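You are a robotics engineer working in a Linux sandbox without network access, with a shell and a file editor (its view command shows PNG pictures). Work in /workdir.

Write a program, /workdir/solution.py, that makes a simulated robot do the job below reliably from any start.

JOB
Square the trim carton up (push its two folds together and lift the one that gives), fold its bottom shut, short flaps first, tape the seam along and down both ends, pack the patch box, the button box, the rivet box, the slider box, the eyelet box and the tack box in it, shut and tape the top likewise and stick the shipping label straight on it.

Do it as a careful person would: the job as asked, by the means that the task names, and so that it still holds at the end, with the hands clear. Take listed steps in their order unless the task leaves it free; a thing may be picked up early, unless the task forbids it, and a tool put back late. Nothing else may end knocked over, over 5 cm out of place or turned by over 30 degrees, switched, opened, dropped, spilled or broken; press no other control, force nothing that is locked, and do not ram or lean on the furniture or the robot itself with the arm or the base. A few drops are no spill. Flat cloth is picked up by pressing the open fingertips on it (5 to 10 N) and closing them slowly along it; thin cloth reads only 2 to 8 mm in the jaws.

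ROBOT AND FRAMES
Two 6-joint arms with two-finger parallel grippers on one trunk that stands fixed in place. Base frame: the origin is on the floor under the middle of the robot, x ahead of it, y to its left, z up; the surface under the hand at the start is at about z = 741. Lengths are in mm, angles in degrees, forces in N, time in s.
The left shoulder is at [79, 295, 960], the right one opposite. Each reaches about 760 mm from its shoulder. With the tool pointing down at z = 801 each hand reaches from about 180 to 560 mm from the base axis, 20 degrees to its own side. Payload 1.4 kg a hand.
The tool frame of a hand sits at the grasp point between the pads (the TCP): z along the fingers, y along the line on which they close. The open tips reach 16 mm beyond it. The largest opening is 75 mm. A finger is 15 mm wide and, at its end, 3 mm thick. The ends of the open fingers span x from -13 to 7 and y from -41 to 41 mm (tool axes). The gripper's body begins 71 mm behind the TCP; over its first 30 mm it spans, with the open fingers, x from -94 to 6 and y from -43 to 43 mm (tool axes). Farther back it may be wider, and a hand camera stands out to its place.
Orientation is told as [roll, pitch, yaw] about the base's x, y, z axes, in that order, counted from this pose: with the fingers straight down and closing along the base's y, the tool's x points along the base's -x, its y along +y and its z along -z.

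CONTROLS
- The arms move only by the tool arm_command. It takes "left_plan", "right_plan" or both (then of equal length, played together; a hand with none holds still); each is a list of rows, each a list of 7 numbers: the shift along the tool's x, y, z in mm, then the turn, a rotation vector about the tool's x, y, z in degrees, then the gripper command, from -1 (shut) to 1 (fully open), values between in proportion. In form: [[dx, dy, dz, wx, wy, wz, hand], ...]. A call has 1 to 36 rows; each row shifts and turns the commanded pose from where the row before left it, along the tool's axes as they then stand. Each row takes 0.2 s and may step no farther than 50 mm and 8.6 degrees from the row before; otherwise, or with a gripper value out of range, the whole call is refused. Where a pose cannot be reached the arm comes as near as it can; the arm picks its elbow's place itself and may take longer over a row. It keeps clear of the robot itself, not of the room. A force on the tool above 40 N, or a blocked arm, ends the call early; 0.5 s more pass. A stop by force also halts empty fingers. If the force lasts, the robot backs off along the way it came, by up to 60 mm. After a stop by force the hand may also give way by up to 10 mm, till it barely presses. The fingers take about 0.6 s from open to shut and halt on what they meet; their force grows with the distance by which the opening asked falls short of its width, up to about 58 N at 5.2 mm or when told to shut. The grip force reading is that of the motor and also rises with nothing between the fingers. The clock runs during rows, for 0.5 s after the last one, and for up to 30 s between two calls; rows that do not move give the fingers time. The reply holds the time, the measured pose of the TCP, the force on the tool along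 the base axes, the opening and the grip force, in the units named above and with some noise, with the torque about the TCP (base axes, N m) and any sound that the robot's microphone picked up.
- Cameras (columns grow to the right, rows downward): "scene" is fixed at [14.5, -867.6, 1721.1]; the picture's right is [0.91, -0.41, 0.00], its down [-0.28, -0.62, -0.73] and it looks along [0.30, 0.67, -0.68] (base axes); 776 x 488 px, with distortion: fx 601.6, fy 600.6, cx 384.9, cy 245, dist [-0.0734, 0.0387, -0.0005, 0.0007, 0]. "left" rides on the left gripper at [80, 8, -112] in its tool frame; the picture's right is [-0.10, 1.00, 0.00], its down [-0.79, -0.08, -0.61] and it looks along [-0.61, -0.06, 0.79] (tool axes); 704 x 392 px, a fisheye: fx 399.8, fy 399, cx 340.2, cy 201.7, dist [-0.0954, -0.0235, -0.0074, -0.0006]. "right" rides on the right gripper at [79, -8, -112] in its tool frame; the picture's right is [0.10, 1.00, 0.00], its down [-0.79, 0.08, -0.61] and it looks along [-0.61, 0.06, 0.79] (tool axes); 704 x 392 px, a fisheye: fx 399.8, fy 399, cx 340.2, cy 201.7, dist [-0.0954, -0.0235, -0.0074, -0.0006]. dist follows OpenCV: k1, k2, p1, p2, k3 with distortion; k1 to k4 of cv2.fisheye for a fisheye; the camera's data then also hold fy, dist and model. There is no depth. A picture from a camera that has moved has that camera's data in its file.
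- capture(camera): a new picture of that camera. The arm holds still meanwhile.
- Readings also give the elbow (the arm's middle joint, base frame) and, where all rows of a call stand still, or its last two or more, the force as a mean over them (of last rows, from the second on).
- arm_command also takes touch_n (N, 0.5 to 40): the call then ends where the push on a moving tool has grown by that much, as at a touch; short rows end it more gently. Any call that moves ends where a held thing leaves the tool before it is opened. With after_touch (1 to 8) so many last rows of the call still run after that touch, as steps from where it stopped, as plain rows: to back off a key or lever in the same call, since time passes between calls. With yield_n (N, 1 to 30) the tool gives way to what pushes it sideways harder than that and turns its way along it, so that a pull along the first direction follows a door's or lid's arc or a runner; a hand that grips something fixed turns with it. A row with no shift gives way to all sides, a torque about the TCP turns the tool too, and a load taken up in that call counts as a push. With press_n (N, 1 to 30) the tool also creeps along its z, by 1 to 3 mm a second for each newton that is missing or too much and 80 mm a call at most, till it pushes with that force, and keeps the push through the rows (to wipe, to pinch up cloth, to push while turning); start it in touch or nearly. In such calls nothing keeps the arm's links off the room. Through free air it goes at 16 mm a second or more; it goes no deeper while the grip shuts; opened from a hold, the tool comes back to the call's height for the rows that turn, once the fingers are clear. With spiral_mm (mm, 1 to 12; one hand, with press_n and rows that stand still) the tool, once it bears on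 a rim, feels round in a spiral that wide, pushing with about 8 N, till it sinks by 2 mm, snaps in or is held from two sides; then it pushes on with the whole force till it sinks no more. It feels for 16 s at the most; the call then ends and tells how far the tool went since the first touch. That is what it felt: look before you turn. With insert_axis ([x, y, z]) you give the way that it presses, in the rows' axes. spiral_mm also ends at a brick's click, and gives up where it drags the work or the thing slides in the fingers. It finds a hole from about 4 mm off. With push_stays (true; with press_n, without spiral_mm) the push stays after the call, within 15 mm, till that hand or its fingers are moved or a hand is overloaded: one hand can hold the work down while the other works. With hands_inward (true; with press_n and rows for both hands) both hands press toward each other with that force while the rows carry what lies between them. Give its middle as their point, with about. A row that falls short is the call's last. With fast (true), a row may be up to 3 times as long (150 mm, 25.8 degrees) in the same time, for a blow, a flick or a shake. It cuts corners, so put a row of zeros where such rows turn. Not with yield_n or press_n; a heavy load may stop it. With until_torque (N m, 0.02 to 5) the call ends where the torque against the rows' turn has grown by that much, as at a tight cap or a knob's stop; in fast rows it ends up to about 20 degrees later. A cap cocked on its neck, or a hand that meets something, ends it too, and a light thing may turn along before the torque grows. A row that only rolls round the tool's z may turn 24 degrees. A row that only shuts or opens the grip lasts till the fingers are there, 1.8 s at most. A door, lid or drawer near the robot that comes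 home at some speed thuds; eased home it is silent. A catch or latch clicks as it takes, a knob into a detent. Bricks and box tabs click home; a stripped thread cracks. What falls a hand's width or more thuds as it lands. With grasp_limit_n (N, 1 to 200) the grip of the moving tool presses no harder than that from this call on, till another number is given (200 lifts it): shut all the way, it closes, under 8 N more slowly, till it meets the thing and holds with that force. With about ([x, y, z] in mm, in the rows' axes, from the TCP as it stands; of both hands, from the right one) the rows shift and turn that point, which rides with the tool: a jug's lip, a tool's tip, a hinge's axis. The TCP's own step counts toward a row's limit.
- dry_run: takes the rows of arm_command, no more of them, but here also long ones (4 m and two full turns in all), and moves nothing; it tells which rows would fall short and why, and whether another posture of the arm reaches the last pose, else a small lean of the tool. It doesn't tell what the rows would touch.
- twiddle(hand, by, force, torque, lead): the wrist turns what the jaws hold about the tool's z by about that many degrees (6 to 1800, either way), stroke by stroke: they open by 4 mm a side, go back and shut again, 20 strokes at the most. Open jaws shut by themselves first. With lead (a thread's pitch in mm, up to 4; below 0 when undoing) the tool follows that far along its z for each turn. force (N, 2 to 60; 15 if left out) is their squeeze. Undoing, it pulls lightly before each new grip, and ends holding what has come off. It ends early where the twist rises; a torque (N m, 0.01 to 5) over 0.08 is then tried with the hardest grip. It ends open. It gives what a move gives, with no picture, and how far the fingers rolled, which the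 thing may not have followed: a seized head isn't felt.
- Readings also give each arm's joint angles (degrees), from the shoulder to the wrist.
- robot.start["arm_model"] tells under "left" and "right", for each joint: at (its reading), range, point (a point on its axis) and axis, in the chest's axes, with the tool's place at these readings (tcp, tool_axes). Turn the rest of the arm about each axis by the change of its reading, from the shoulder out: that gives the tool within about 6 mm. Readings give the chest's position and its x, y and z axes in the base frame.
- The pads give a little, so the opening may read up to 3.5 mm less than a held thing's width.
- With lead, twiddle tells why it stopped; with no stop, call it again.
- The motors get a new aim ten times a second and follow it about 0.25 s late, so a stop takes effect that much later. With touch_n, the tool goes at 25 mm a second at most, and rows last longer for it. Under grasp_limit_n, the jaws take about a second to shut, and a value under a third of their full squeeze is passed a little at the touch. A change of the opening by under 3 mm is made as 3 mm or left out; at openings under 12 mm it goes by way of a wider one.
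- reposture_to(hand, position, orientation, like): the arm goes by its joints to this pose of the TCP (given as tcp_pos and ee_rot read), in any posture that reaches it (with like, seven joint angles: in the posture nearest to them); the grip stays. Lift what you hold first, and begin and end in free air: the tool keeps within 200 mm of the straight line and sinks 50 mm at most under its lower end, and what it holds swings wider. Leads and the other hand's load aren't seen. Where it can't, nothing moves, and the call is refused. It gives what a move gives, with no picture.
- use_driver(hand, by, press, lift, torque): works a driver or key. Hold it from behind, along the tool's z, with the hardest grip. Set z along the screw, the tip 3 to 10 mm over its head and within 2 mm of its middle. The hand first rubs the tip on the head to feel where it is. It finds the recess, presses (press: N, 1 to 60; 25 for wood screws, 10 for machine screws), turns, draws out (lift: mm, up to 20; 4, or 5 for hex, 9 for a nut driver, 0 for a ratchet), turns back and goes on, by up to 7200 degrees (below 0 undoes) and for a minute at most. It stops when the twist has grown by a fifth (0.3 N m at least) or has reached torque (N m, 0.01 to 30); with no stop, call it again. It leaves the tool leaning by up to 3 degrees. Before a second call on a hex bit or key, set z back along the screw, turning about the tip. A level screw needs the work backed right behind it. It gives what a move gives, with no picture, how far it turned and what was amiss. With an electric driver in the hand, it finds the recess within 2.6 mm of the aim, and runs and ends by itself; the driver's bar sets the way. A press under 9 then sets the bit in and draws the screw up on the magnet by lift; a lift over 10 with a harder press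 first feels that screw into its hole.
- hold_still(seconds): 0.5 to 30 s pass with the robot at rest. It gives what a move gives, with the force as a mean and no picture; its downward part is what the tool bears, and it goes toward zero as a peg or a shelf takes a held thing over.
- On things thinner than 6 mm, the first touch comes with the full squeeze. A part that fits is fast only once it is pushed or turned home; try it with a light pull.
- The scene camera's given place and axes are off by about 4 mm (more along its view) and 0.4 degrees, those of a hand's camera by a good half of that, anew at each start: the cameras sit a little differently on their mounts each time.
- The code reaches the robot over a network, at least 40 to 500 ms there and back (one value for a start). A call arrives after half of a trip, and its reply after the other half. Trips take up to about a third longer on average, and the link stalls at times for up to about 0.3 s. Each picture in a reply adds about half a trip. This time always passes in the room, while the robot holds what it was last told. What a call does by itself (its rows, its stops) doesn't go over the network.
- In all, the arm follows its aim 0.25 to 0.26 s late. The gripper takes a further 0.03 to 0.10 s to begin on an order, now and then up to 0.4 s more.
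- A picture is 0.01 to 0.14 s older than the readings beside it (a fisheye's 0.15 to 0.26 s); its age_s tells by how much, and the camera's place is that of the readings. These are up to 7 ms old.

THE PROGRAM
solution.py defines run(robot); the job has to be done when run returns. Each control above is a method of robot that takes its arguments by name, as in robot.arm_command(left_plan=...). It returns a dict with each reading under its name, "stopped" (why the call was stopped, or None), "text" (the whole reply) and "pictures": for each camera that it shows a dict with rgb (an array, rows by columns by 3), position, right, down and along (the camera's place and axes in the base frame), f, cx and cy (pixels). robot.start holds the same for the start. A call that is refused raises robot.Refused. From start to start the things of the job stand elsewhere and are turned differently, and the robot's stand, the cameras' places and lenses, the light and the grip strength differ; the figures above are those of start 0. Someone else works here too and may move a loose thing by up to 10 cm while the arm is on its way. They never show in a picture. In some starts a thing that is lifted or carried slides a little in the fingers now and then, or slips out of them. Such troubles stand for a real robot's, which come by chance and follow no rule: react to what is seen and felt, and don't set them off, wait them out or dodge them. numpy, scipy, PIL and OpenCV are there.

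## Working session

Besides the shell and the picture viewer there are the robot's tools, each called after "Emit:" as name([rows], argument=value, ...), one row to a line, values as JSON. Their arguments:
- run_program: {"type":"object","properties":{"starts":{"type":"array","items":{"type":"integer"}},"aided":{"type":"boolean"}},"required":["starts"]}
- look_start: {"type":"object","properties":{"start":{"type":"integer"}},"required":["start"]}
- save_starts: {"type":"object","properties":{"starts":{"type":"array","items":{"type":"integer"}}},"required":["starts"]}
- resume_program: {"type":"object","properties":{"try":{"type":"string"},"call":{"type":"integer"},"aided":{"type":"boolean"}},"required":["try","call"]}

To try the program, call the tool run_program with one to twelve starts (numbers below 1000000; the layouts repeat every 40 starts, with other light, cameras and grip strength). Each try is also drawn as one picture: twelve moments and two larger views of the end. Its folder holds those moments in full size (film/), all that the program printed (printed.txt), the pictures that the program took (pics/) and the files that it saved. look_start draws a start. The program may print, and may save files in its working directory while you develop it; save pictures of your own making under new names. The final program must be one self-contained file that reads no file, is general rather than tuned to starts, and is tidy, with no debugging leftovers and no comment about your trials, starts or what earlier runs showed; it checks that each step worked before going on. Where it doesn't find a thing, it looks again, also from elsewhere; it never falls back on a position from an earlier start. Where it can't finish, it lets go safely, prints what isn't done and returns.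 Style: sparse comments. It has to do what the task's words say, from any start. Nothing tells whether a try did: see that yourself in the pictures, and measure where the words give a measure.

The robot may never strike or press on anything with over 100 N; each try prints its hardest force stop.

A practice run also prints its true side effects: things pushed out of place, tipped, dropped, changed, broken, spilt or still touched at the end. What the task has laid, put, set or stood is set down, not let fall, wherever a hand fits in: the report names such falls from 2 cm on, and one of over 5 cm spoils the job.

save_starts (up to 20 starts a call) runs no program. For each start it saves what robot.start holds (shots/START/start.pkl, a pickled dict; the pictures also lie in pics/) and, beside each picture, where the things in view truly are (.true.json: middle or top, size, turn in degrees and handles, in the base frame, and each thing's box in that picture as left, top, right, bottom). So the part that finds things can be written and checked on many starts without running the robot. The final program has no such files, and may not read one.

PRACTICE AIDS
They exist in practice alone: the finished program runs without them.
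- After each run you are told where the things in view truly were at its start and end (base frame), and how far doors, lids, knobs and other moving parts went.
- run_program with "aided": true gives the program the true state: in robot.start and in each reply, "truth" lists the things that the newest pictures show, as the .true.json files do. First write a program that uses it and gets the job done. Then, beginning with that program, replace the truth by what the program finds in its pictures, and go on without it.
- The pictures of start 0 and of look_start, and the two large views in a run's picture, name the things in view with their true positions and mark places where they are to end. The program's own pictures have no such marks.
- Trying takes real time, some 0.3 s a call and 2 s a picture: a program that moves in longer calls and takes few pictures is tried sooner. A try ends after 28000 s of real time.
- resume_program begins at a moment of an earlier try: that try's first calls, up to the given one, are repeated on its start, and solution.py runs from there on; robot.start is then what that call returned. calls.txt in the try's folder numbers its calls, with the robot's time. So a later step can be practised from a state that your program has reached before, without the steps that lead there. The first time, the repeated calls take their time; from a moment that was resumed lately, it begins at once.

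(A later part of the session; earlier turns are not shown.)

```bash
cd /workdir && sed -i 's#room + pitch / 8#room + pitch / 5#' src/f_job.py && W=170 ./lg.sh 094 20 "== 11" "#546" | cut -c1-170 | head -40; W=170 ./lg.sh 094 21 "#88 nudge" "#172" | head -40; cat t2.py; cat mk.py | head -80
```

```text
== 11 pack the rivet box: call 459, t=903 (real 37)
#459 shift slider box left (1, 1, 42, -30) from [712.3 299. ] to [410. 400.]
#461 slider box 719,299,749 6 h30 e -3,2,-6 0.3 tilt 0 sup 29,78,67
#465 slider box 726,295,749 6 h30 e 4,-2,-6 0.3 tilt 0 sup 30,67,61
#465 TROUBLE the slider box lies otherwise than planned for pack:2134>free:2108>shift_one:2095>pick:1971>grasp:1959
#470 watch C 390,33,794 yaw -15 up 0,0,100 sh 93 fl 0,0,0,0|90,99,90,99 e 1,-1,1 0.8 sh 1 fl 0,0,1,1 sup 20,-2,85
#470 nudge left (array([-1. ,  0.1,  0. ]), 45, 30) from [725.9 295.1] to [681.2 300.2] room 28
#473 slider box 718,299,748 6 h30 e -3,2,-7 0.3 tilt 0 sup 35,82,50
#480 slider box 721,299,748 7 h30 e -2,4,-7 1.1 tilt 0 sup 39,82,51
#480 nudge left (array([-1. ,  0.1,  0. ]), 45, 30) from [721.1 299.3] to [676.3 303.9] room 27
#482 slider box 720,297,749 7 h30 e -3,1,-6 1.1 tilt 0 sup 34,82,51
#489 slider box 728,281,749 16 h30 e -2,3,-6 0.2 tilt 0 sup 32,70,63
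#489 nudge left (array([-1. ,  0.2,  0. ]), 45, 30) from [727.8 281.1] to [683.4 288.1] room 26
#491 slider box 736,281,744 16 h30 e 5,0,-11 0.3 tilt 0 sup 25,75,60
#498 slider box 736,274,747 21 h30 e 3,2,-8 0.7 tilt 0 sup 34,73,66
#498 nudge left (array([-1. ,  0.2,  0. ]), 45, 30) from [735.7 273.7] to [691.4 281.6] room 19
#500 slider box 742,272,742 21 h30 e 8,-2,-13 0.8 tilt 0 sup 24,77,61
#506 slider box 733,263,748 34 h30 e -1,3,-7 0.9 tilt 0 sup 32,76,67
#506 nudge left (array([-1. ,  0.2,  0. ]), 45, 30) from [733.2 263.1] to [689.2 272.5] room 20
#508 slider box 732,261,748 33 h30 e -3,2,-7 0.1 tilt 0 sup 29,84,61
  STOP #511 stopped in row 13 (left hand): the force on the tool passed its limit at 40 N (the readings are from after the stop); the commanded pose is now the me
#511 TROUBLE an arm was stopped pack:2134>free:2108>nudge:2045>go:409>play:389
#516 watch C 389,33,794 yaw -15 up 0,0,100 sh 93 fl 0,0,0,0|90,99,90,99 e 0,0,1 0.6 sh 1 fl 0,0,1,1 sup 21,-2,88
#524 WARN drift left [ 0.2  1.5 -1.8  0.8  0.5  0.3]
#531 search slider box
#546 search slider box
#88 nudge left (array([-1. , -0.1,  0. ]), 55, 60) from [689.4 -33.7] to [644.7 -38.8] room 18
#91 eyelet box 697,-33,747 -0 h28 e 2,4,-7 -0.3 tilt 0 sup 28,67,66
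#98 eyelet box 714,-25,743 21 h28 e 11,15,-11 26.2 tilt 0 sup 17,56,51
#98 nudge right (array([-1. , -0.2,  0. ]), 55, 120) from [714.4 -25.2] to [640.5 -37.8] room 20
#101 eyelet box 709,-38,746 -5 h28 e -1,5,-8 -0.2 tilt 0 sup 20,77,67
#101 nudge right (array([-1. , -0.1,  0. ]), 55, 90) from [708.6 -38.3] to [634.3 -48.9] room 19
#103 eyelet box 708,-40,747 -5 h28 e -1,3,-7 0.3 tilt 0 sup 26,70,68
#110 eyelet box 670,-50,749 -5 h28 e -4,3,-5 1.4 tilt 0 sup 23,73,68
#110 nudge left (array([-0.6,  0.8,  0. ]), 55, 240) from [670.4 -49.5] to [645.6 -12. ] room 30
#113 eyelet box 675,-52,748 -6 h28 e 1,1,-6 -0.4 tilt 0 sup 24,53,67
#120 eyelet box NONE sup 1,30,35 1,30,35
#120 TROUBLE the eyelet box is not where it was make_room:2120>clear_work_area:2113>free:2108>nudge:2047>leave_box:1981>see_box:1935
#125 watch C 403,-117,747 yaw 1 up 0,-100,0 sh 2 e 0,0,-2 -0.0 sh 0 fl 0,0,0,0 sup 38,0,72
#140 search eyelet box
#140 eyelet box found 686,-53,755 156 h28 e 10,-4,1 -7.3 tilt 0 sup 27,21,57
#140 flat carton from 403,-117,747 1 room 22 to 400,-110,747 0 room 22
#140 nudge left (array([-0.9,  0.4,  0. ]), 55, 30) from [686. -53.] to [645.3 -33.8] room 26
#142 eyelet box 697,-57,746 165 h28 e -3,-5,-8 1.8 tilt 0 sup 34,69,57
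#142 nudge right (array([-1. , -0.1,  0. ]), 45, 120) from [697.1 -56.5] to [652.3 -61. ] room 22
#145 eyelet box 691,-58,746 162 h28 e 3,-3,-8 -0.9 tilt 0 sup 21,82,61
#152 eyelet box 697,-60,748 165 h28 e 2,-1,-6 0.9 tilt 0 sup 20,80,68
#152 nudge right (array([-1. , -0.1,  0. ]), 45, 120) from [696.6 -60.2] to [651.8 -64.4] room 22
#154 eyelet box 697,-61,748 164 h28 e 1,-1,-6 0.0 tilt 0 sup 17,84,64
#161 eyelet box 698,-61,747 164 h28 e 4,-3,-7 -0.2 tilt 0 sup 21,76,65
#161 nudge right (array([-1. , -0.1,  0. ]), 45, 120) from [698.  -60.8] to [653.2 -65.1] room 21
#163 eyelet box 700,-62,746 164 h28 e 2,-2,-8 -0.2 tilt 0 sup 20,83,68
#170 eyelet box 674,-50,760 88 h55 e 3,0,-7 -89.3 tilt 90 sup 29,68,67
#170 shift eyelet box right (0, 1, 50, 0) from [673.7 -49.9] to [430. 240.]
#172 eyelet box NONE sup 20,6,54 20,6,54
def run(robot):
    job = mkjob(robot)
    for n in ("button box", "tack box", "eyelet box", "rivet box"):
        try: print(n, job.nudge(n))
        except Failed as e: print("FAILED", e, where(e)); job.recover()
"""mk.py test.py [try call]: builds solution.py and runs it on the mock."""
import sys, json, os, glob, traceback, time
R = None
if len(sys.argv) > 2:
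    d = glob.glob("/workdir/runs/%s*" % sys.argv[2])[0]
    key = ("step", int(sys.argv[3][1:])) if sys.argv[3][0] == "s" else ("n", int(sys.argv[3]))
    R = [x for x in map(json.loads, open(d + "/state.txt")) if x.get(key[0]) == key[1]][-1]
    R.pop("truth", None); print("resume", d.split("/")[-1], R["n"]); os.environ.setdefault("S", str(int(d.split("start")[-1]) % 40))
src = "".join(open(f).read() for f in sorted(glob.glob("/workdir/src/*.py"))) + "\nRESUME = %r\n" % (R,) + open("devlib.py").read() + open(sys.argv[1]).read()
if not os.environ.get("DRY"): open("solution.py", "w").write(src)
if os.environ.get("NOMOCK"): compile(src, "s", "exec"); sys.exit()
os.makedirs("tmp/mock%s" % os.environ.get("S", ""), exist_ok=True); os.chdir("tmp/mock%s" % os.environ.get("S", ""))
open("built.py", "w").write(src)
M = {}
exec(compile(src, os.getcwd() + "/built.py", "exec"), M)
exec(open("/workdir/stubs.py").read(), M)
ZONE = []
_bend = M["Arms"].bend
def bend(self, s, pose, force, point):
    out = _bend(self, s, pose, force, point); q = self.solve(s, *out[:2])
    if q is None or self.kin[s].margin(q) < 1.1: M["print"]("! #%d %s bent to a limit" % (M["REC"].n + 1, s))
    return pose
M["Arms"].bend = bend
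import numpy as np, pickle
class Mock:
    mock = True
    class Refused(Exception): pass
    def __init__(s):
        d = pickle.load(open("/workdir/shots/%s/start.pkl" % os.environ.get("S", "7"), "rb"))
        s.start = d; s.t = 0; s.held = {}
        s.kin = {h: M["Kin"](d["arm_model"][h], np.array(d["chest position"])) for h in M["SIDES"]}
        if R: d.update(R["last"])
        s.P = {h: (np.array(d[h + "_tcp_pos"], float), M["rpy"](*d[h + "_ee_rot"])) for h in M["SIDES"]}
        if R and R["cmd"]: s.P = {h: tuple(map(np.array, v)) for h, v in R["cmd"].items()}
        s.q = {h: s.kin[h].ik(*s.P[h], np.array(d[h + "_joint angles"])[M["Kin"].J])[0] for h in M["SIDES"]}
        s.m = dict(s.q)
        s.w = {h: d[h + "_grip_width"] for h in M["SIDES"]}
        d.update(s.reply())
    def reply(s):
        d = {"stopped": None, "time_s": s.t, "text": "", "heard": "snap" if getattr(s, "snap", 0) else ""}
        for h in M["SIDES"]:
            p, Rm = s.kin[h].chain(s.m[h])[:2]
            d.update({h + "_tcp_pos": p.tolist(), h + "_ee_rot": M["to_rpy"](Rm).tolist(), h + "_force": [0,0,0], h + "_finger_force": 0, h + "_torque": [0,0,0], h + "_grip_width": s.w[h], h + "_joint angles": np.insert(s.q[h], 2, 0).tolist()})
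        return d
    def arm_command(s, left_plan=None, right_plan=None, **kw):
        plans = {h: r for h, r in (("left", left_plan), ("right", right_plan)) if r}
        low = {}; a = s.a
        def note(k, v, lim):
            if v < lim: low[k] = min(low.get(k, 99), round(v))
        for i in range(len(left_plan or right_plan)):
            for h, rows in plans.items():
                r = rows[i]
                assert np.linalg.norm(r[:3]) <= 50 and np.linalg.norm(r[3:6]) <= 8.6, r
                p, Rm = s.P[h]
                s.P[h] = p + Rm @ r[:3], Rm @ M["from_rotvec"](r[3:6]); s.w[h] = max(round(37.5 * (r[6] + 1)), s.held.get(h, 0))
                if r[6] > -1: s.held[h] = 0
                elif "grasp_limit_n" in kw:
                    near = [b for b in s.rec.job.boxes.values() if np.linalg.norm(b[0] - p) < 35]
                    s.held[h] = 2 * near[0][2][np.abs(Rm[:, 1] @ near[0][1]).argmax()] if near else 21.8 if h == "right" else 2.5; s.w[h] = s.held[h]
                s.q[h] = s.kin[h].ik(*s.P[h], s.q[h])[0]
                s.m[h] = np.clip(s.m[h], s.q[h] - M["SLACK"], s.q[h] + M["SLACK"])
                note(h[0] + ":joint", s.kin[h].margin(s.q[h]), 5)
            B = {h: a.spheres(h, a.true(h, s.m[h]) + a.droop(h, s.q[h])) for h in M["SIDES"]}
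            def lab(h, k):
                n = len(B[h][0]); nl = len(a.load[h]); nf = n - 15 - nl - 17
                return "finger" if k < nf else "body" if k < nf + 12 else "wrist" if k < nf + 14 else "cam" if k < nf + 17 else "load" if k < n - 15 else "arm"
            for h in plans:
                P, r = B[h]
                ZONE.extend((s.rec.n, *x[:2], t) for x, t in zip(P[:-2], r) if x[2] - t < 790)
                for g, boxes in a.room.items():
                    for j, (c, Rb, half) in enumerate(boxes):
                        d = np.linalg.norm(np.maximum(np.abs((P[:-2] - c) @ Rb) - half, 0), axis=1) - r[:-2]
                        for k in np.where(d < 8)[0]:
                            if (lab(h, k) not in ("finger", "load") or g != "carton" or d[k] < -9 and lab(h, k) == "load") and (lab(h, k), g) not in (("load", "table"), ("finger", "table")): note("%s:%s-%s%d" % (h[0], lab(h, k), g, j), d[k], 8)
                note(h[0] + ":self", (M["cdist"](P[:-13], P[-6:]) - r[:-13, None] - r[-6:]).min(), 15)
            d = M["cdist"](B["left"][0], B["right"][0]) - B["left"][1][:, None] - B["right"][1]
            i, j = np.unravel_index(d.argmin(), d.shape); note(lab("left", i) + "/" + lab("right", j), d.min(), 18 if lab("left", i) + lab("right", j) != "fingerfinger" else 0)
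            for h, dd in zip(M["SIDES"], (d, d.T)): dd[len(dd) - 15 - len(a.load[h]):len(dd) - 15] = 999
            i, j = np.unravel_index(d.argmin(), d.shape); note("guard:" + lab("left", i) + "/" + lab("right", j), d.min(), 56 if lab("left", i) + lab("right", j) != "fingerfinger" else 3)
        if low: M["print"]("!", "#%d" % (s.rec.n + 1), " ".join("%s=%d" % kv for kv in low.items()))
```

```bash
cd /workdir && export OMP_NUM_THREADS=1 && cat > t2.py <<'E'
def spy(job, s, name, text):
    a = job.arms; a.picture("scene"); t = REC.cur.get(name)
    if not t:
        a.picture(s); t = REC.cur.get(name)
    print("#%d" % REC.n, text, "tip", I(a.point(s, TIP)), "F", np.round(a.force(s, TIP), 1), "w", a.width(s), "q", I(a.q(s)), "box", t and (I(t["centre"]), t["yaw"], t["tilt"]))
def trial(job, name, s, lean, spin, down, pull, far=30, beyond=0):
    arms = job.arms; job.mind_boxes(name); box = job.boxes[name]
    way = unit(V(60, 300 * SIGN[s], 0) - box[0] * V(1, 1, 0)); how = way, lean, spin
    print("trial", lean, spin, down, pull, beyond)
    arms.travel(grip=OPEN, still=2, **{s: back(box_nudge(box, *how), 70)})
    box = job.see_box(s, name, box)
    start = box_nudge((box[0] - way * beyond, *box[1:]), *how); end = (start[0] + way * far, start[1])
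    arms.jaws(s, SHUT)
    spy(job, s, name, "before")
    arms.go(**{s: raised(start, 25)})
    arms.reach(s, raised(start, 5), 2); spy(job, s, name, "over")
    dump("note", [arms.picture(s)], "over")
    arms.go(step=6, **{s: arms.bend(s, start, -EZ * down, TIP)}); spy(job, s, name, "down")
    arms.go(step=6, **{s: arms.bend(s, end, way * pull - EZ * down, TIP)}); spy(job, s, name, "end")
    arms.go(step=12, **{s: raised(arms.pose(s), 35)}); spy(job, s, name, "up")
    t = REC.truth[name]; job.boxes[name] = box_at(box, t["centre"][:2], t["yaw"])
def run(robot):
    job = mkjob(robot)
    for args in ((45, 30, 7, 3, 15), (58, 90, 6, 3, 15), (62, 90, 5, 3, 15, 33), (45, 0, 6, 3, 15)):
        try: trial(job, "slider box", "left", *args)
        except Failed as e: print("FAILED", e, where(e)); job.let_go()
E
NOMOCK=1 python3 mk.py t2.py 094_start20 s11
```

```text
resume 094_start20 459
```

Emit:
resume_program(try="094_start20", call=459, aided=true)

```text
start 20: the program ran to its end; ended at 990 s after 60 calls; force stops 0; side effects: none; picture: runs/095_start20/film.png
truly, at the start (base frame, mm): trim carton middle [484.0, 25.0, 743.0], turned -105.0 degrees; patch box middle [600.0, 406.0, 758.0], turned -180.0 degrees; trim carton inside top [441.0, 37.0, 829.0], turned -105.0 degrees; button box middle [335.0, 288.0, 757.0], turned 57.0 degrees; rivet box middle [458.0, 455.0, 755.0], turned 175.0 degrees; slider box middle [722.0, 297.0, 755.0], turned -174.0 degrees; eyelet box middle [452.0, 304.0, 754.0], turned 16.0 degrees; tack box middle [591.0, 280.0, 754.0], turned 67.0 degrees; shipping label middle [609.0, -307.0, 815.0], turned -81.0 degrees; trim carton back bottom flap middle [349.0, -114.0, 753.0], turned to 0.0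 degrees (shut 90.0, open 0.0); trim carton right bottom flap middle [343.0, -149.0, 746.0], turned to -0.0 degrees (shut 90.0, open 0.0); trim carton front bottom flap middle [394.0, 50.0, 743.0], turned to 0.0 degrees (shut 90.0, open 0.0); trim carton left bottom flap middle [407.0, 83.0, 750.0], turned to 0.0 degrees (shut 90.0, open 0.0); trim carton back wall middle [439.0, -139.0, 753.0], turned to 178.0 degrees (shut 90.0, open 0.0); trim carton right wall middle [430.0, -173.0, 746.0], turned to 2.0 degrees (shut 90.0, open 0.0); trim carton left wall middle [494.0, 59.0, 750.0], turned to 2.0 degrees (shut 90.0, open 0.0)
truly, at the end (base frame, mm): trim carton middle [474.0, 13.0, 793.0], turned -105.0 degrees; patch box middle [423.0, 27.0, 763.0], turned 75.0 degrees; button box middle [362.0, 40.0, 762.0], turned -105.0 degrees; rivet box middle [422.0, 25.0, 796.0], turned 75.0 degrees; slider box middle [679.0, 294.0, 755.0], turned -175.0 degrees; tack box middle [591.0, 280.0, 754.0], turned 67.0 degrees; shipping label middle [609.0, -307.0, 815.0], turned -81.0 degrees; trim carton left wall middle [421.0, 151.0, 793.0], turned to 87.7 degrees (shut 90.0, open 0.0); trim carton left top flap middle [421.0, 151.0, 883.0], turned to 0.0 degrees (shut 90.0, open 0.0); carton leaflet middle [851.0, 42.0, 873.0], turned -92.0 degrees; trim carton left bottom flap middle [412.0, 109.0, 750.0], turned to 94.0 degrees (shut 90.0, open 0.0); red tape gun middle [365.0, -468.0, 769.0], turned 42.0 degrees; trim carton front top flap middle [473.0, 13.0, 887.0], turned to 0.3 degrees (shut 90.0, open 0.0); trim carton front bottom flap middle [432.0, 25.0, 743.0], turned to 90.3 degrees (shut 90.0, open 0.0); trim carton back bottom flap middle [346.0, 41.0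, 743.0], turned to 90.3 degrees (shut 90.0, open 0.0); trim carton back wall middle [305.0, 53.0, 793.0], turned to 92.3 degrees (shut 90.0, open 0.0)
truly, parts that move: trim carton back bottom flap turns from 90 (shut) to 0 (open) degrees: 0 at the start, 0 to 90.5 on the way, 90.3 at the end; trim carton right bottom flap turns from 90 (shut) to 0 (open) degrees: -0 at the start, -0 to 159.5 on the way, 91.6 at the end; trim carton front bottom flap turns from 90 (shut) to 0 (open) degrees: 0 at the start, -1.5 to 90.5 on the way, 90.3 at the end; trim carton left bottom flap turns from 90 (shut) to 0 (open) degrees: 0 at the start, 0 to 167.8 on the way, 94 at the end; trim carton back wall turns from 90 (shut) to 0 (open) degrees: 178 at the start, 45 to 178 on the way, 92.3 at the end; trim carton right wall turns from 90 (shut) to 0 (open) degrees: 2 at the start, 2 to 135 on the way, 87.7 at the end; trim carton left wall turns from 90 (shut) to 0 (open) degrees: 2 at the start, 2 to 135 on the way, 87.7 at the end; trim carton back top flap turns from 90 (shut) to 0 (open) degrees: 0 at the start, -1.5 to 1.5 on the way, -0.8 at the end
```

```bash
cd /workdir && cut -c1-170 runs/095_start20/log.txt
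```

```text
trial 45 30 7 3 0
#461 slider box 719,299,748 7 h30 e -3,3,-7 1.3 tilt 0 sup 36,83,50
#463 before tip 665,299,829 F [ 1.6 -0.1 -1.9] w 0.0 q -3,48,82,4,88,28 box ('722,297,755', -174.0, 0)
#467 over tip 722,299,771 F [ 0.3 -0.1 -0.9] w 0.0 q -3,67,58,9,88,29 box ('722,297,755', -174.0, 0)
#470 down tip 721,300,770 F [ 0.8 -0.1 -7.9] w 0.0 q -3,67,58,9,88,29 box ('722,297,755', -174.0, 0)
#472 end tip 706,299,770 F [-1.1  0.1 -8.5] w 0.0 q -3,64,65,6,88,29 box ('722,297,755', -174.0, 0)
#474 up tip 702,299,793 F [-1.4  0.2  2.1] w 0.0 q -3,61,65,11,87,29 box ('720,297,755', -174.0, 0)
trial 58 90 6 3 0
#476 slider box 721,301,745 -174 h30 e -2,-3,-10 0.1 tilt 0 sup 29,74,64
#478 before tip 660,296,803 F [-2.7  0.4  1.8] w 0.0 q -5,50,105,-32,85,87 box ('720,297,755', -174.0, 0)
#482 over tip 723,301,766 F [ 2.7 -0.4 -2.2] w 0.0 q -5,66,82,-26,85,87 box ('722,297,755', -174.0, 0)
#485 down tip 723,301,765 F [ 1.  -0.2 -6.4] w 0.0 q -5,66,82,-26,85,87 box ('722,297,755', -174.0, 0)
#487 end tip 711,300,766 F [-5.8  0.4 -4.6] w 0.0 q -5,64,87,-30,85,88 box ('711,296,755', -174.0, 0)
#489 up tip 707,299,787 F [-1.9  0.4  1.9] w 0.0 q -5,59,89,-26,85,87 box ('702,295,755', -174.0, 0)
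trial 62 90 5 3 33
#491 slider box 703,300,747 -173 h30 e -1,-4,-8 1.0 tilt 0 sup 32,71,63
#493 before tip 641,296,798 F [-2.2  0.5  1.4] w 0.0 q -6,50,113,-44,84,87 box ('702,295,755', -174.0, 0)
#497 over tip 739,297,770 F [ 4.4 -0.8 -2.5] w 0.0 q -5,69,79,-30,86,88 box ('702,295,755', -174.0, 0)
#500 down tip 736,297,764 F [-1.4  0.1 -4.1] w 0.0 q -5,69,79,-30,86,88 box ('702,295,755', -174.0, 0)
#502 end tip 723,297,765 F [-5.2  0.5 -3.9] w 0.0 q -5,67,84,-34,85,88 box ('689,295,755', -174.0, 0)
#504 up tip 718,296,788 F [-0.7  0.2  1. ] w 0.0 q -5,62,87,-31,85,88 box ('679,294,755', -174.0, 0)
trial 45 0 6 3 0
#506 slider box 688,294,745 -175 h30 e -9,1,-10 -0.5 tilt 0 sup 26,64,57
#508 before tip 627,296,815 F [-0.9 -0.1  1.4] w 0.0 q 0,43,93,0,89,0 box ('679,294,755', -174.0, 0)
#512 over tip 692,294,772 F [ 2.3 -0.3 -3.8] w 0.0 q 0,60,72,2,90,0 box ('680,294,755', -175.0, 0)
#515 down tip 694,294,771 F [ 0.5  0.  -7.3] w 0.0 q 0,60,73,0,90,0 box ('680,294,755', -174.0, 0)
#517 end tip 680,294,772 F [-1.7  0.  -7.7] w 0.0 q 0,57,78,-2,90,0 box ('680,294,755', -174.0, 0)
#519 up tip 674,293,794 F [-1.8  0.1  2.6] w 0.0 q 0,54,78,3,89,0 box ('679,294,755', -175.0, 0)
```

```bash
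cd /workdir && W=170 ./lg.sh 094 21 "#170" "== 1 " | head -24;  W=170 ./lg.sh 094 21 "== 9" "#798" | head -40; grep -n "def find_box" -B45 -A62 src/d_see.py
```

```text
#170 eyelet box 674,-50,760 88 h55 e 3,0,-7 -89.3 tilt 90 sup 29,68,67
#170 shift eyelet box right (0, 1, 50, 0) from [673.7 -49.9] to [430. 240.]
#172 eyelet box NONE sup 20,6,54 20,6,54
#172 TROUBLE the eyelet box is not where it was make_room:2120>clear_work_area:2113>free:2108>shift_one:2095>pick:1971>grasp:1952>see_box:1935
#175 watch C 403,-116,747 yaw 2 up 0,-100,0 sh 2 e 0,1,-2 0.2 sh 0 fl 0,0,0,0 sup 38,0,72
#190 search eyelet box
#205 search eyelet box sup 14,66,29 14,66,29
#205 eyelet box found 668,-53,768 87 h55 e 0,6,2 89.8 tilt 90 sup 21,11,230
#205 shift eyelet box right (0, 1, 50, 0) from [667.7 -53. ] to [430. 240.]
#207 eyelet box 676,-50,762 89 h55 e 3,-2,-5 -87.6 tilt 90 sup 34,67,53
#209 eyelet box 675,-50,763 86 h55 e 3,-1,-4 88.6 tilt 90 sup 16,34,52
#212 grasped eyelet box (0, 1, 50, 0) w 39.1
#218 eyelet box 433,245,768 136 h55 e 2,-3,2 -14.8 tilt 90 sup 30,61,52
#218 shift eyelet box left (1, -1, 0, 0) from [433.4 245. ] to [510. 440.]
#221 eyelet box 433,241,767 136 h55 e 0,1,0 -14.6 tilt 90 sup 46,93,37
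#221 rivet box 471,341,756 -75 h30 e 0,-1,1 -0.0 tilt 0 sup 21,85,32 21,85,32
#225 eyelet box 434,240,766 137 h55 e -1,0,-1 -14.3 tilt 90 sup 49,90,38
#228 grasped eyelet box (1, -1, 0, 0) w 27.3
#234 eyelet box 514,441,763 -59 h55 e -6,-3,-4 -89.1 tilt 90 sup 49,83,37
#234 flat carton from 403,-116,747 2 room 22 to 400,-110,747 0 room 22
== 1 make room for the carton: call 234, t=459 (real 427)
== 9 pack the patch box: call 525, t=1012 (real 102)
#527 button box 413,417,758 -75 h34 e 1,-2,1 0.2 tilt 0 sup 24,95,49
#527 rivet box 471,340,756 -74 h30 e 1,-1,1 0.7 tilt 0 sup 29,91,34 29,91,34
#527 eyelet box 518,437,768 -59 h55 e 0,-1,2 -88.9 tilt 90 sup 37,94,55
#530 button box 414,417,758 -74 h34 e 1,-2,1 0.8 tilt 0 sup 27,92,49
#533 grasped button box (1, 1, 0, 0, -10) w 44.6
  STOP #535 stopped in row 6 (left hand): the held thing left the tool; the commanded pose is now the measured one
#535 TROUBLE a held thing slipped out of the fingers pack:2133>put_in:2151>travel:494>play:387
#538 watch C 388,30,794 yaw -15 up 0,0,100 sh 93 fl 0,0,0,0|90,98,90,100 e 0,1,1 0.4 sh 0 fl 0,0,0,0 sup 21,-1,92
#553 search button box
#553 button box found 492,403,774 -165 h65 e 3,-2,1 -88.2 tilt 90 sup 35,72,145
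#553 shift button box left (1, -1, 0, 0) from [491.8 402.8] to [410. 420.]
#555 button box 493,403,769 -167 h65 e 2,-2,-3 89.6 tilt 90 sup 47,77,36
#555 rivet box 469,341,756 -74 h30 e -2,-3,1 1.5 tilt 0 sup 17,84,46
#555 eyelet box 518,437,768 -59 h55 e 0,-7,2 83.1 tilt 90 sup 31,57,37 31,57,37
#557 button box 495,404,768 -167 h65 e 0,-2,-4 89.9 tilt 90 sup 46,83,37
#557 TROUBLE the button box lies otherwise than planned for pack:2134>free:2108>shift_one:2095>pick:1971>grasp:1959
#562 watch C 388,30,794 yaw -15 up 0,0,100 sh 93 fl 0,0,0,0|90,98,90,100 e 0,0,1 0.5 sh 0 fl 0,0,0,0 sup 22,-1,93
#562 shift button box left (0, -1, 35, 0) from [494.7 404.2] to [410. 420.]
#565 button box 493,401,774 -166 h65 e 2,1,2 -89.2 tilt 90 sup 28,64,51
#565 eyelet box 518,437,768 -59 h55 e 0,-7,2 83.1 tilt 90 sup 16,75,46
#569 button box 497,402,775 -167 h65 e -2,0,3 -89.9 tilt 90 sup 22,57,51
#572 grasped button box (0, -1, 35, 0) w 44.3
#578 button box 414,421,774 -76 h65 e -2,-3,2 -22.6 tilt 90 sup 30,85,50
#578 shift button box left (1, 1, 0, 0) from [413.6 421.3] to [430. 480.]
#580 button box 416,417,771 -74 h65 e 3,-2,-1 -21.5 tilt 90 sup 49,84,36
#580 rivet box 469,341,756 -74 h30 e -2,-3,1 1.5 tilt 0 sup 31,87,38 31,87,38
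#580 eyelet box 521,440,768 -51 h55 e -1,-2,2 -89.4 tilt 90 sup 30,94,53
#583 button box 415,417,771 -75 h65 e 2,-2,-1 -21.8 tilt 90 sup 47,88,37
#586 grasped button box (1, 1, 0, 0) w 33.5
#592 button box 431,480,771 -59 h65 e 1,-2,-1 -86.0 tilt 90 sup 49,89,36
#592 shift button box left (1, 1, 0, 0) from [430.5 480.3] to [410. 420.]
#594 button box 431,479,771 -59 h65 e 2,-2,-1 -85.7 tilt 90 sup 48,88,36
#594 rivet box 469,344,756 -75 h30 e -5,-2,1 0.7 tilt 0 sup 30,86,52
#594 slider box 330,477,756 165 h30 e 2,2,1 -0.2 tilt 0 sup 21,87,47
#598 button box 432,478,771 -59 h65 e 3,-2,-1 -85.6 tilt 90 sup 47,91,37
#601 grasped button box (1, 1, 0, 0) w 33.5
#607 button box 410,417,769 104 h65 e 2,2,-3 -87.0 tilt 90 sup 49,66,36
#607 shift button box left (1, 1, 0, 0) from [410.2 417.5] to [430. 480.]
#609 button box 410,416,769 104 h65 e 1,3,-3 -87.0 tilt 90 sup 48,66,36
316-            shape = fit(near, spot).settled(near, (1, 0.5))[1]
317-            edges, paint, share = shape.support(near)
318-            fits.append(((edges + 0.3 * paint) * min(share / 2 + 0.3, 1), (shape, near)))
319-    return best(fits)[0] if fits and (sure(*best(fits), 0.08, 0, 0.3) or sure(*best(fits), 0.04, 0.25, 1.5)) else None
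320-
321-
322-def box_shape(name, place, R, spacing=5):
323-    """R's last column points out of the label; the long sides bear print."""
324-    half = BOXES[name] / 2
325-    centre = V(*place[:2], TABLE + np.abs(R[2]) @ half)
326-    sheets, label = faces(block(centre, half, R)), block(centre + R[:, 2] * half[2], half * V(0.88, 0.8, 0), R)
327-    shape = Shape(centre, R, spacing, sheets)
328-    for k, sheet in enumerate(sheets):
329-        shape.outline(sheet, 0.6)
330-        if k != 4:
331-            shape.fill(sheet, BOX_PAINT[name], 0.3 if k in (2, 3) else 0.6)
332-    shape.outline(label)
333-    shape.fill(label, "white", 0.3)
334-    shape.outline(block(label[0], half * V(0.94, 0.9, 0), R), 0.3, BOX_PAINT[name])
335-    return shape
336-
337-
338-def box_of(name, shape):
339-    """The block, with its longer level side first, that a fitted box fills."""
340-    up = np.abs(shape.R[2]).argmax()
341-    order = [i for i in range(3) if i != up] + [up]
342-    return block(shape.centre, BOXES[name][order] / 2, rz(heading(shape.R[:, order[0]])))
343-
344-
345-def box_about(name, tipped, views, spot):
346-    tilts = (np.eye(3), turn(EX, 180), turn(EX, 90), turn(EX, -90), turn(EY, 90), turn(EY, -90))[:6 if tipped else 1]
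347-    shapes = [shape.moved(0, yaw) for shape in [box_shape(name, spot, R, 8) for R in tilts] for yaw in range(0, 180, 15)]
348-    shape = locate(shapes, views, square(28, 4), (0,))
349-    return box_shape(name, shape.centre, shape.R)
350-
351-
352-def fit_box(view, name, guess, share=0.25):
353-    """The box near a guess, however it lies; or None."""
354-    shape = close_up([box_shape(name, guess[0], rz(yaw) @ guess[1]) for yaw in (-15, 0, 15)], view, 20, (-5, 0, 5))
355-    if shape.support([view])[1] < 0.7:
356-        shape = close_up([shape, box_about(name, True, [view], guess[0])], view, 5, (-2, 0, 2))
357-    centre, R, half = box_of(name, shape)
358-    return (centre, R if R[:, 0] @ guess[1][:, 0] > 0 else R @ rz(180), half) if sure(shape, [view], 0.1, 0.2, share) or sure(shape, [view], 0.03, 0.6, share) else None
359-
360-
361:def find_box(views, name, table, others, tipped):
362-    """A box anywhere on the table but at the blocks of other things."""
363-    spots = [spot for spot in blobs(views, BOX_PAINT[name], TABLE + 16, 55, table, 9, 30) if distance([spot], others) > 18]
364-    shape = search(views, spots[:4], partial(box_about, name, tipped), others)
365-    return shape and box_of(name, shape)
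366-
367-
368-def in_carton(views, name, carton):
369-    """Whether a box's colour shows through the mouth of the open carton."""
370-    mouth = carton.top() + EZ * 30 + (square(100, 2) * V(1, 0.7, 0)).reshape(101, 101, 3) @ carton.R.T
371-    seen = [(evidence(view, 1, (mouth - view.p) @ view.R, LAYER[BOX_PAINT[name]]) > 0.3).sum() for view in views]
372-    note("   %s in the carton: %s" % (name, seen))
373-    return max(seen) > 6
374-
375-
376-def gun_shape(origin, R, spacing=6):
377-    handle = block(origin + R @ V(-60, 0, 1), (65, 10.3, 12), R)
378-    shape = Shape(origin, R, spacing, faces(handle))
379-    for sheet in faces(handle):
380-        shape.fill(sheet, "red", 0.4)
381-        shape.outline(sheet, 0.7)
382-    hub = origin + R @ HUB
383-    spokes = np.array([R @ V(cos(a), sin(a), 0) for a in np.arange(0, 360, 1.3 * spacing)])
384-    for radius, paint, weight in ((18, "red", 0.2), (31, "red", 0.4), (35.5, None, 1), (46, "tape", 0.4), (52.5, None, 0.7)):
385-        shape.dots(hub + spokes * radius, paint, weight, np.cross(EZ, spokes))
386-    return shape
387-
388-
389-def fit_gun(view, guess):
390-    shape = locate([gun_shape(guess[0], rz(yaw) @ guess[1]) for yaw in (-12, 0, 12)], [view], square(27, 3), (-4, 0, 4), 6, (2.1, 1, 0.5))
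391-    return (shape.centre, shape.R) if sure(shape, [view], 0.18, 0.12, 0.1) else None
392-
393-
394-def gun_about(views, spot):
395-    shapes = [gun_shape(V(*spot[:2], GUN_HEIGHT) - rz(yaw) @ HUB * V(1, 1, 0), rz(yaw), 12) for yaw in range(0, 360, 8)]
396-    shape = locate(shapes, views, square(45, 5), (0,), 6, (4, 2.5, 1.5))
397-    return gun_shape(shape.centre, shape.R)
398-
399-
400-def find_gun(views, table):
401-    shape = search(views, blobs(views, "tape", GUN_HEIGHT + 10, 130, table), gun_about)
402-    return shape and (shape.centre, shape.R)
403-
404-
405-def label_shape(centre, R, feeder, spacing=5):
406-    sheet = block(centre - EZ * 2.5 * feeder, (LABEL[1] / 2, LABEL[0] / 2, 0), R)
407-    body = faces(block(centre + R @ V(-62, 0, -40), (57, 57, 34), R)) if feeder else []
408-    shape = Shape(centre, R, spacing, body + [sheet])
409-    shape.outline(sheet)
410-    shape.outline(block(sheet[0], sheet[2] - 3, R), 0.5, "white")
411-    for face in body:
412-        shape.outline(face, 0.25)
413-        shape.fill(face, "grey", 0.4, 3)
414-    return shape
415-
416-
417-def fit_label(view, guess, feeder=False):
418-    shapes, turns = [label_shape(*guess, feeder)], np.arange(-9, 10, 3)
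419-    shape = close_up(shapes, view, 15, turns) if feeder else locate(shapes, [view], square(20, 2.5), turns, 4, (2.1, 1, 0.5))
420-    return (shape.centre, shape.R) if sure(shape, [view], 0.12, 0.55) else None
421-
422-
423-def label_about(views, spot):
```

```bash
cd /workdir && sed -n 268,320p src/d_see.py; sed -n 423,461p src/d_see.py; cat tmp/v9.py
```

```text
    rich = hsv(view.sample(points, blur(view.rgb, 1.5)) * view.gain)[1]
    seen = (evidence(view, 1, (points - view.p) @ view.R, LAYER["any"]) > 0.5).all(1)
    note("   support %s" % I(100 * (np.median(rich[:, 1:-1], 1) - rich[:, [0, -1]].min(1)) * seen))
    return (np.median(rich[:, 1:-1], 1) - rich[:, [0, -1]].min(1) < 0.1)[seen].any()


def find_flat_carton(views):
    near = sorted(views, key=lambda view: -len([p for p in square(150, 75) + V(420, -50, TABLE) if showing([view], p)]))[:6]
    flat = Carton(V(0, 0, 0), lying(0), 2).rested((420, -50), lying(0))
    shapes = [carton_shape(flat, 25).moved(0, yaw) for yaw in range(-48, 49, 16)]
    shape = locate(shapes, near, square(200, 8), (-6, -2, 2, 6), 8, (3, 2))
    shape = carton_shape(carton_of(shape)).settled(views, (1.5, 0.7))[1]
    return carton_of(shape) if sure(shape, views, 0.1, -0.2) else None


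# ---------------------------------------------------------------- seeing the other things

def painted(views, paint, spots, radius=0):
    """Roughly the share of the pictures that show a paint on the near side of each spot; steep views count most."""
    found, seen = 0, 0.05
    for view in views:
        away = (spots - view.p) * V(1, 1, 0)
        local = np.float32((spots - view.p - radius * away / (np.linalg.norm(away, axis=-1, keepdims=True) + 30)) @ view.R)
        weight = (view.p[2] - spots[..., 2]) ** 2 / (local * local).sum(-1)
        found += weight * np.maximum(evidence(view, 0, local, LAYER[paint]), 0)
        seen += weight * evidence(view, 0, local, LAYER["any"])
    return np.float32(found / seen)


def level_grid(z, step=5):
    return np.stack(np.broadcast_arrays(np.arange(150, 901, step)[:, None], np.arange(-950, 801, step), z), -1)


def blobs(views, paint, z, size, table, count=4, radius=0):
    """The likeliest places of a patch of paint, about size across, at a height over the table."""
    spots = level_grid(z)
    share = painted(views, paint, spots, radius)
    heat = (blur(share, size / 18) - 0.8 * blur(share, size / 6)) * table.under(spots, 20)
    peaks = np.argwhere((heat == cv2.dilate(heat, np.ones((7, 7)))) & (heat > 0.02))
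    return [spots[i, j] for i, j in sorted(peaks, key=lambda k: -heat[k[0], k[1]])[:count]]


def search(views, spots, fit, screens=()):
    """The best of the shapes that a function fits about some spots; or None."""
    fits = []
    for spot in spots:
        near = showing(views, spot, screens)[:6]
        if near:
            shape = fit(near, spot).settled(near, (1, 0.5))[1]
            edges, paint, share = shape.support(near)
            fits.append(((edges + 0.3 * paint) * min(share / 2 + 0.3, 1), (shape, near)))
    return best(fits)[0] if fits and (sure(*best(fits), 0.08, 0, 0.3) or sure(*best(fits), 0.04, 0.25, 1.5)) else None

def label_about(views, spot):
    shapes = [label_shape(V(*spot[:2], FEEDER_TOP) + rz(yaw) @ EX * 58, rz(yaw), True, 10) for yaw in range(120, 241, 8)]
    shape = locate(shapes, views, square(45, 5), (0,), 4)
    return label_shape(shape.centre, shape.R, True)


def find_label(views, table):
    shape = search(views, blobs(views, "grey", FEEDER_TOP - 35, 120, table), label_about)
    return shape and (shape.centre, shape.R)


def find_leaflet(views):
    """A block that covers the leaflet, which leans back at the rear of the table."""
    foot, slope, half = V(0, 0, TABLE), turn(EY, -56.5), V(155, 211, 0)
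    sheet, shape = block(foot + slope[:, 0] * half[0], half, slope), Shape(foot, np.eye(3), 30)
    shape.outline(sheet)
    shape.outline(block(sheet[0], half - 12, slope), 0.5, "white")
    shape.fill(sheet, "wood", -0.2, 2)
    shifts = np.array([(x, y, 0) for x in range(540, 830, 9) for y in range(-260, 260, 12)], float)
    shape = locate([shape], views[::2], shifts, np.arange(-20, 21, 5), 4, (5, 2.5, 1.5))
    note("leaflet %s %.0f" % (I(shape.centre), heading(shape.R[:, 0])))
    return block(shape.centre + shape.R @ slope @ V(half[0], 0, -70), half + V(10, 4, 73), shape.R @ slope) if sure(shape, views, 0.1, 0.4) else None


class Table:
    """Where the wooden table ends; its edges run along the robot's axes."""

    def __init__(self, views):
        spots = level_grid(TABLE)
        x, y = spots[:, 0, 0], spots[0, :, 1]
        wood = painted(views, "wood", spots) - painted(views, "white", spots) - 0.15
        along, across = np.cumsum(wood[(x > 330) & (x < 760)].mean(0)), np.cumsum(wood[:, (y > -560) & (y < 420)].mean(1))
        self.near, self.left, self.right = x[across[x < 400].argmin()] + 3, y[y > 300][along[y > 300].argmax()] + 2, y[along[y < -400].argmin()] + 3

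    def under(self, points, beyond=0):
        return (points[..., 0] > self.near - beyond) & (points[..., 1] < self.left + beyond) & (points[..., 1] > self.right - beyond)

    def holds(self, points, margin=8):
        return bool(self.under(points, -margin).all())
from lib import *
ims=[]
for n in sys.argv[1:]:
    n,kind,*sel=n.split('/'); k,vs,a=load(path(n,kind)); ims+= [vs[int(i)].rgb for i in sel[0].split(',')] if sel else [v.rgb for v in vs[-2:]]
save('m.png',[i[:330,30:680] for i in ims],2,0.8)
```

```bash
cd /workdir/tmp && export OMP_NUM_THREADS=1 && cat > q12.py <<'E'
from st import *
job=jobat('094_start20',516); room=job.arms.room
k,vs,a=load(path('094:20:546','search')); name='slider box'
print(seen(vs)[name]['centre'], seen(vs)[name]['tilt'], [name in v.truth for v in vs])
others = room["leaflet"] + room["feeder"] + [(centre, R, half + 25) for centre, R, half in room["gun"]]+[job.carton.body(), *job.carton.panels()]
for views in (vs[:7],vs):
  for spot in blobs(views, BOX_PAINT[name], TABLE + 16, 55, job.table, 9, 30): print(spot, '%.0f'%distance([spot],others), len(showing(views,spot,others)), len(showing(views,spot)))
  print()
ims=[]
for v in vs:
    if name in v.truth:
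        u=v.project(V(*seen(vs)[name]['centre'])).astype(int); im=np.pad(v.rgb,((80,80),(80,80),(0,0)))[u[1]:u[1]+160,u[0]:u[0]+160]; ims.append(cv2.resize(im,None,fx=1.5,fy=1.5))
save('m.png',ims,5)
E
python3 q12.py; grep -n "def showing" -A14 ../src/d_see.py
```

```text
[744.0, 252.0, 755.0] 0 [True, True, True, True, True, True, True, True, True, True, True, True, True, True]
[ 280. -630.  757.] 6 0 1
[735. 245. 757.] 16 5 5

[ 360. -540.  757.] 0 0 1
[ 405. -470.  757.] 0 0 3
[735. 245. 757.] 16 5 5
[ 290. -600.  757.] 0 0 3
[ 270. -570.  757.] 0 0 4

209:def showing(views, point, screens=()):
210-    """The pictures that show a point, the nearest first."""
211-    views = [view for view in views if evidence(view, 0, ((point - view.p) @ view.R)[None, None], LAYER["any"]) > 0.3]
212-    return sorted((view for view in views if not screens or not hidden(view.p, point[None], screens)), key=lambda view: norm(view.p - point))
213-
214-
215-# ---------------------------------------------------------------- seeing the carton
216-
217-def tape_band(carton, way=1, length=LONG):
218-    return block(carton.centre + carton.end * way * (HINGE[0] + 1.2), (length, 24, 0), carton.R)
219-
220-
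221-def carton_shape(carton, spacing=8):
222-    panels = carton.panels()
223-    shape = Shape(carton.centre, carton.R, spacing, panels, carton)Traceback (most recent call last):
  File "/workdir/tmp/q12.py", line 12, in <module>
    u=v.project(V(*seen(vs)[name]['centre'])).astype(int); im=np.pad(v.rgb,((80,80),(80,80),(0,0)))[u[1]:u[1]+160,u[0]:u[0]+160]; ims.append(cv2.resize(im,None,fx=1.5,fy=1.5))
                                                                                                                                             ~~~~~~~~~~^^^^^^^^^^^^^^^^^^^^^^^
cv2.error: OpenCV(4.12.0) /io/opencv/modules/imgproc/src/resize.cpp:4208: error: (-215:Assertion failed) !ssize.empty() in function 'resize'
```

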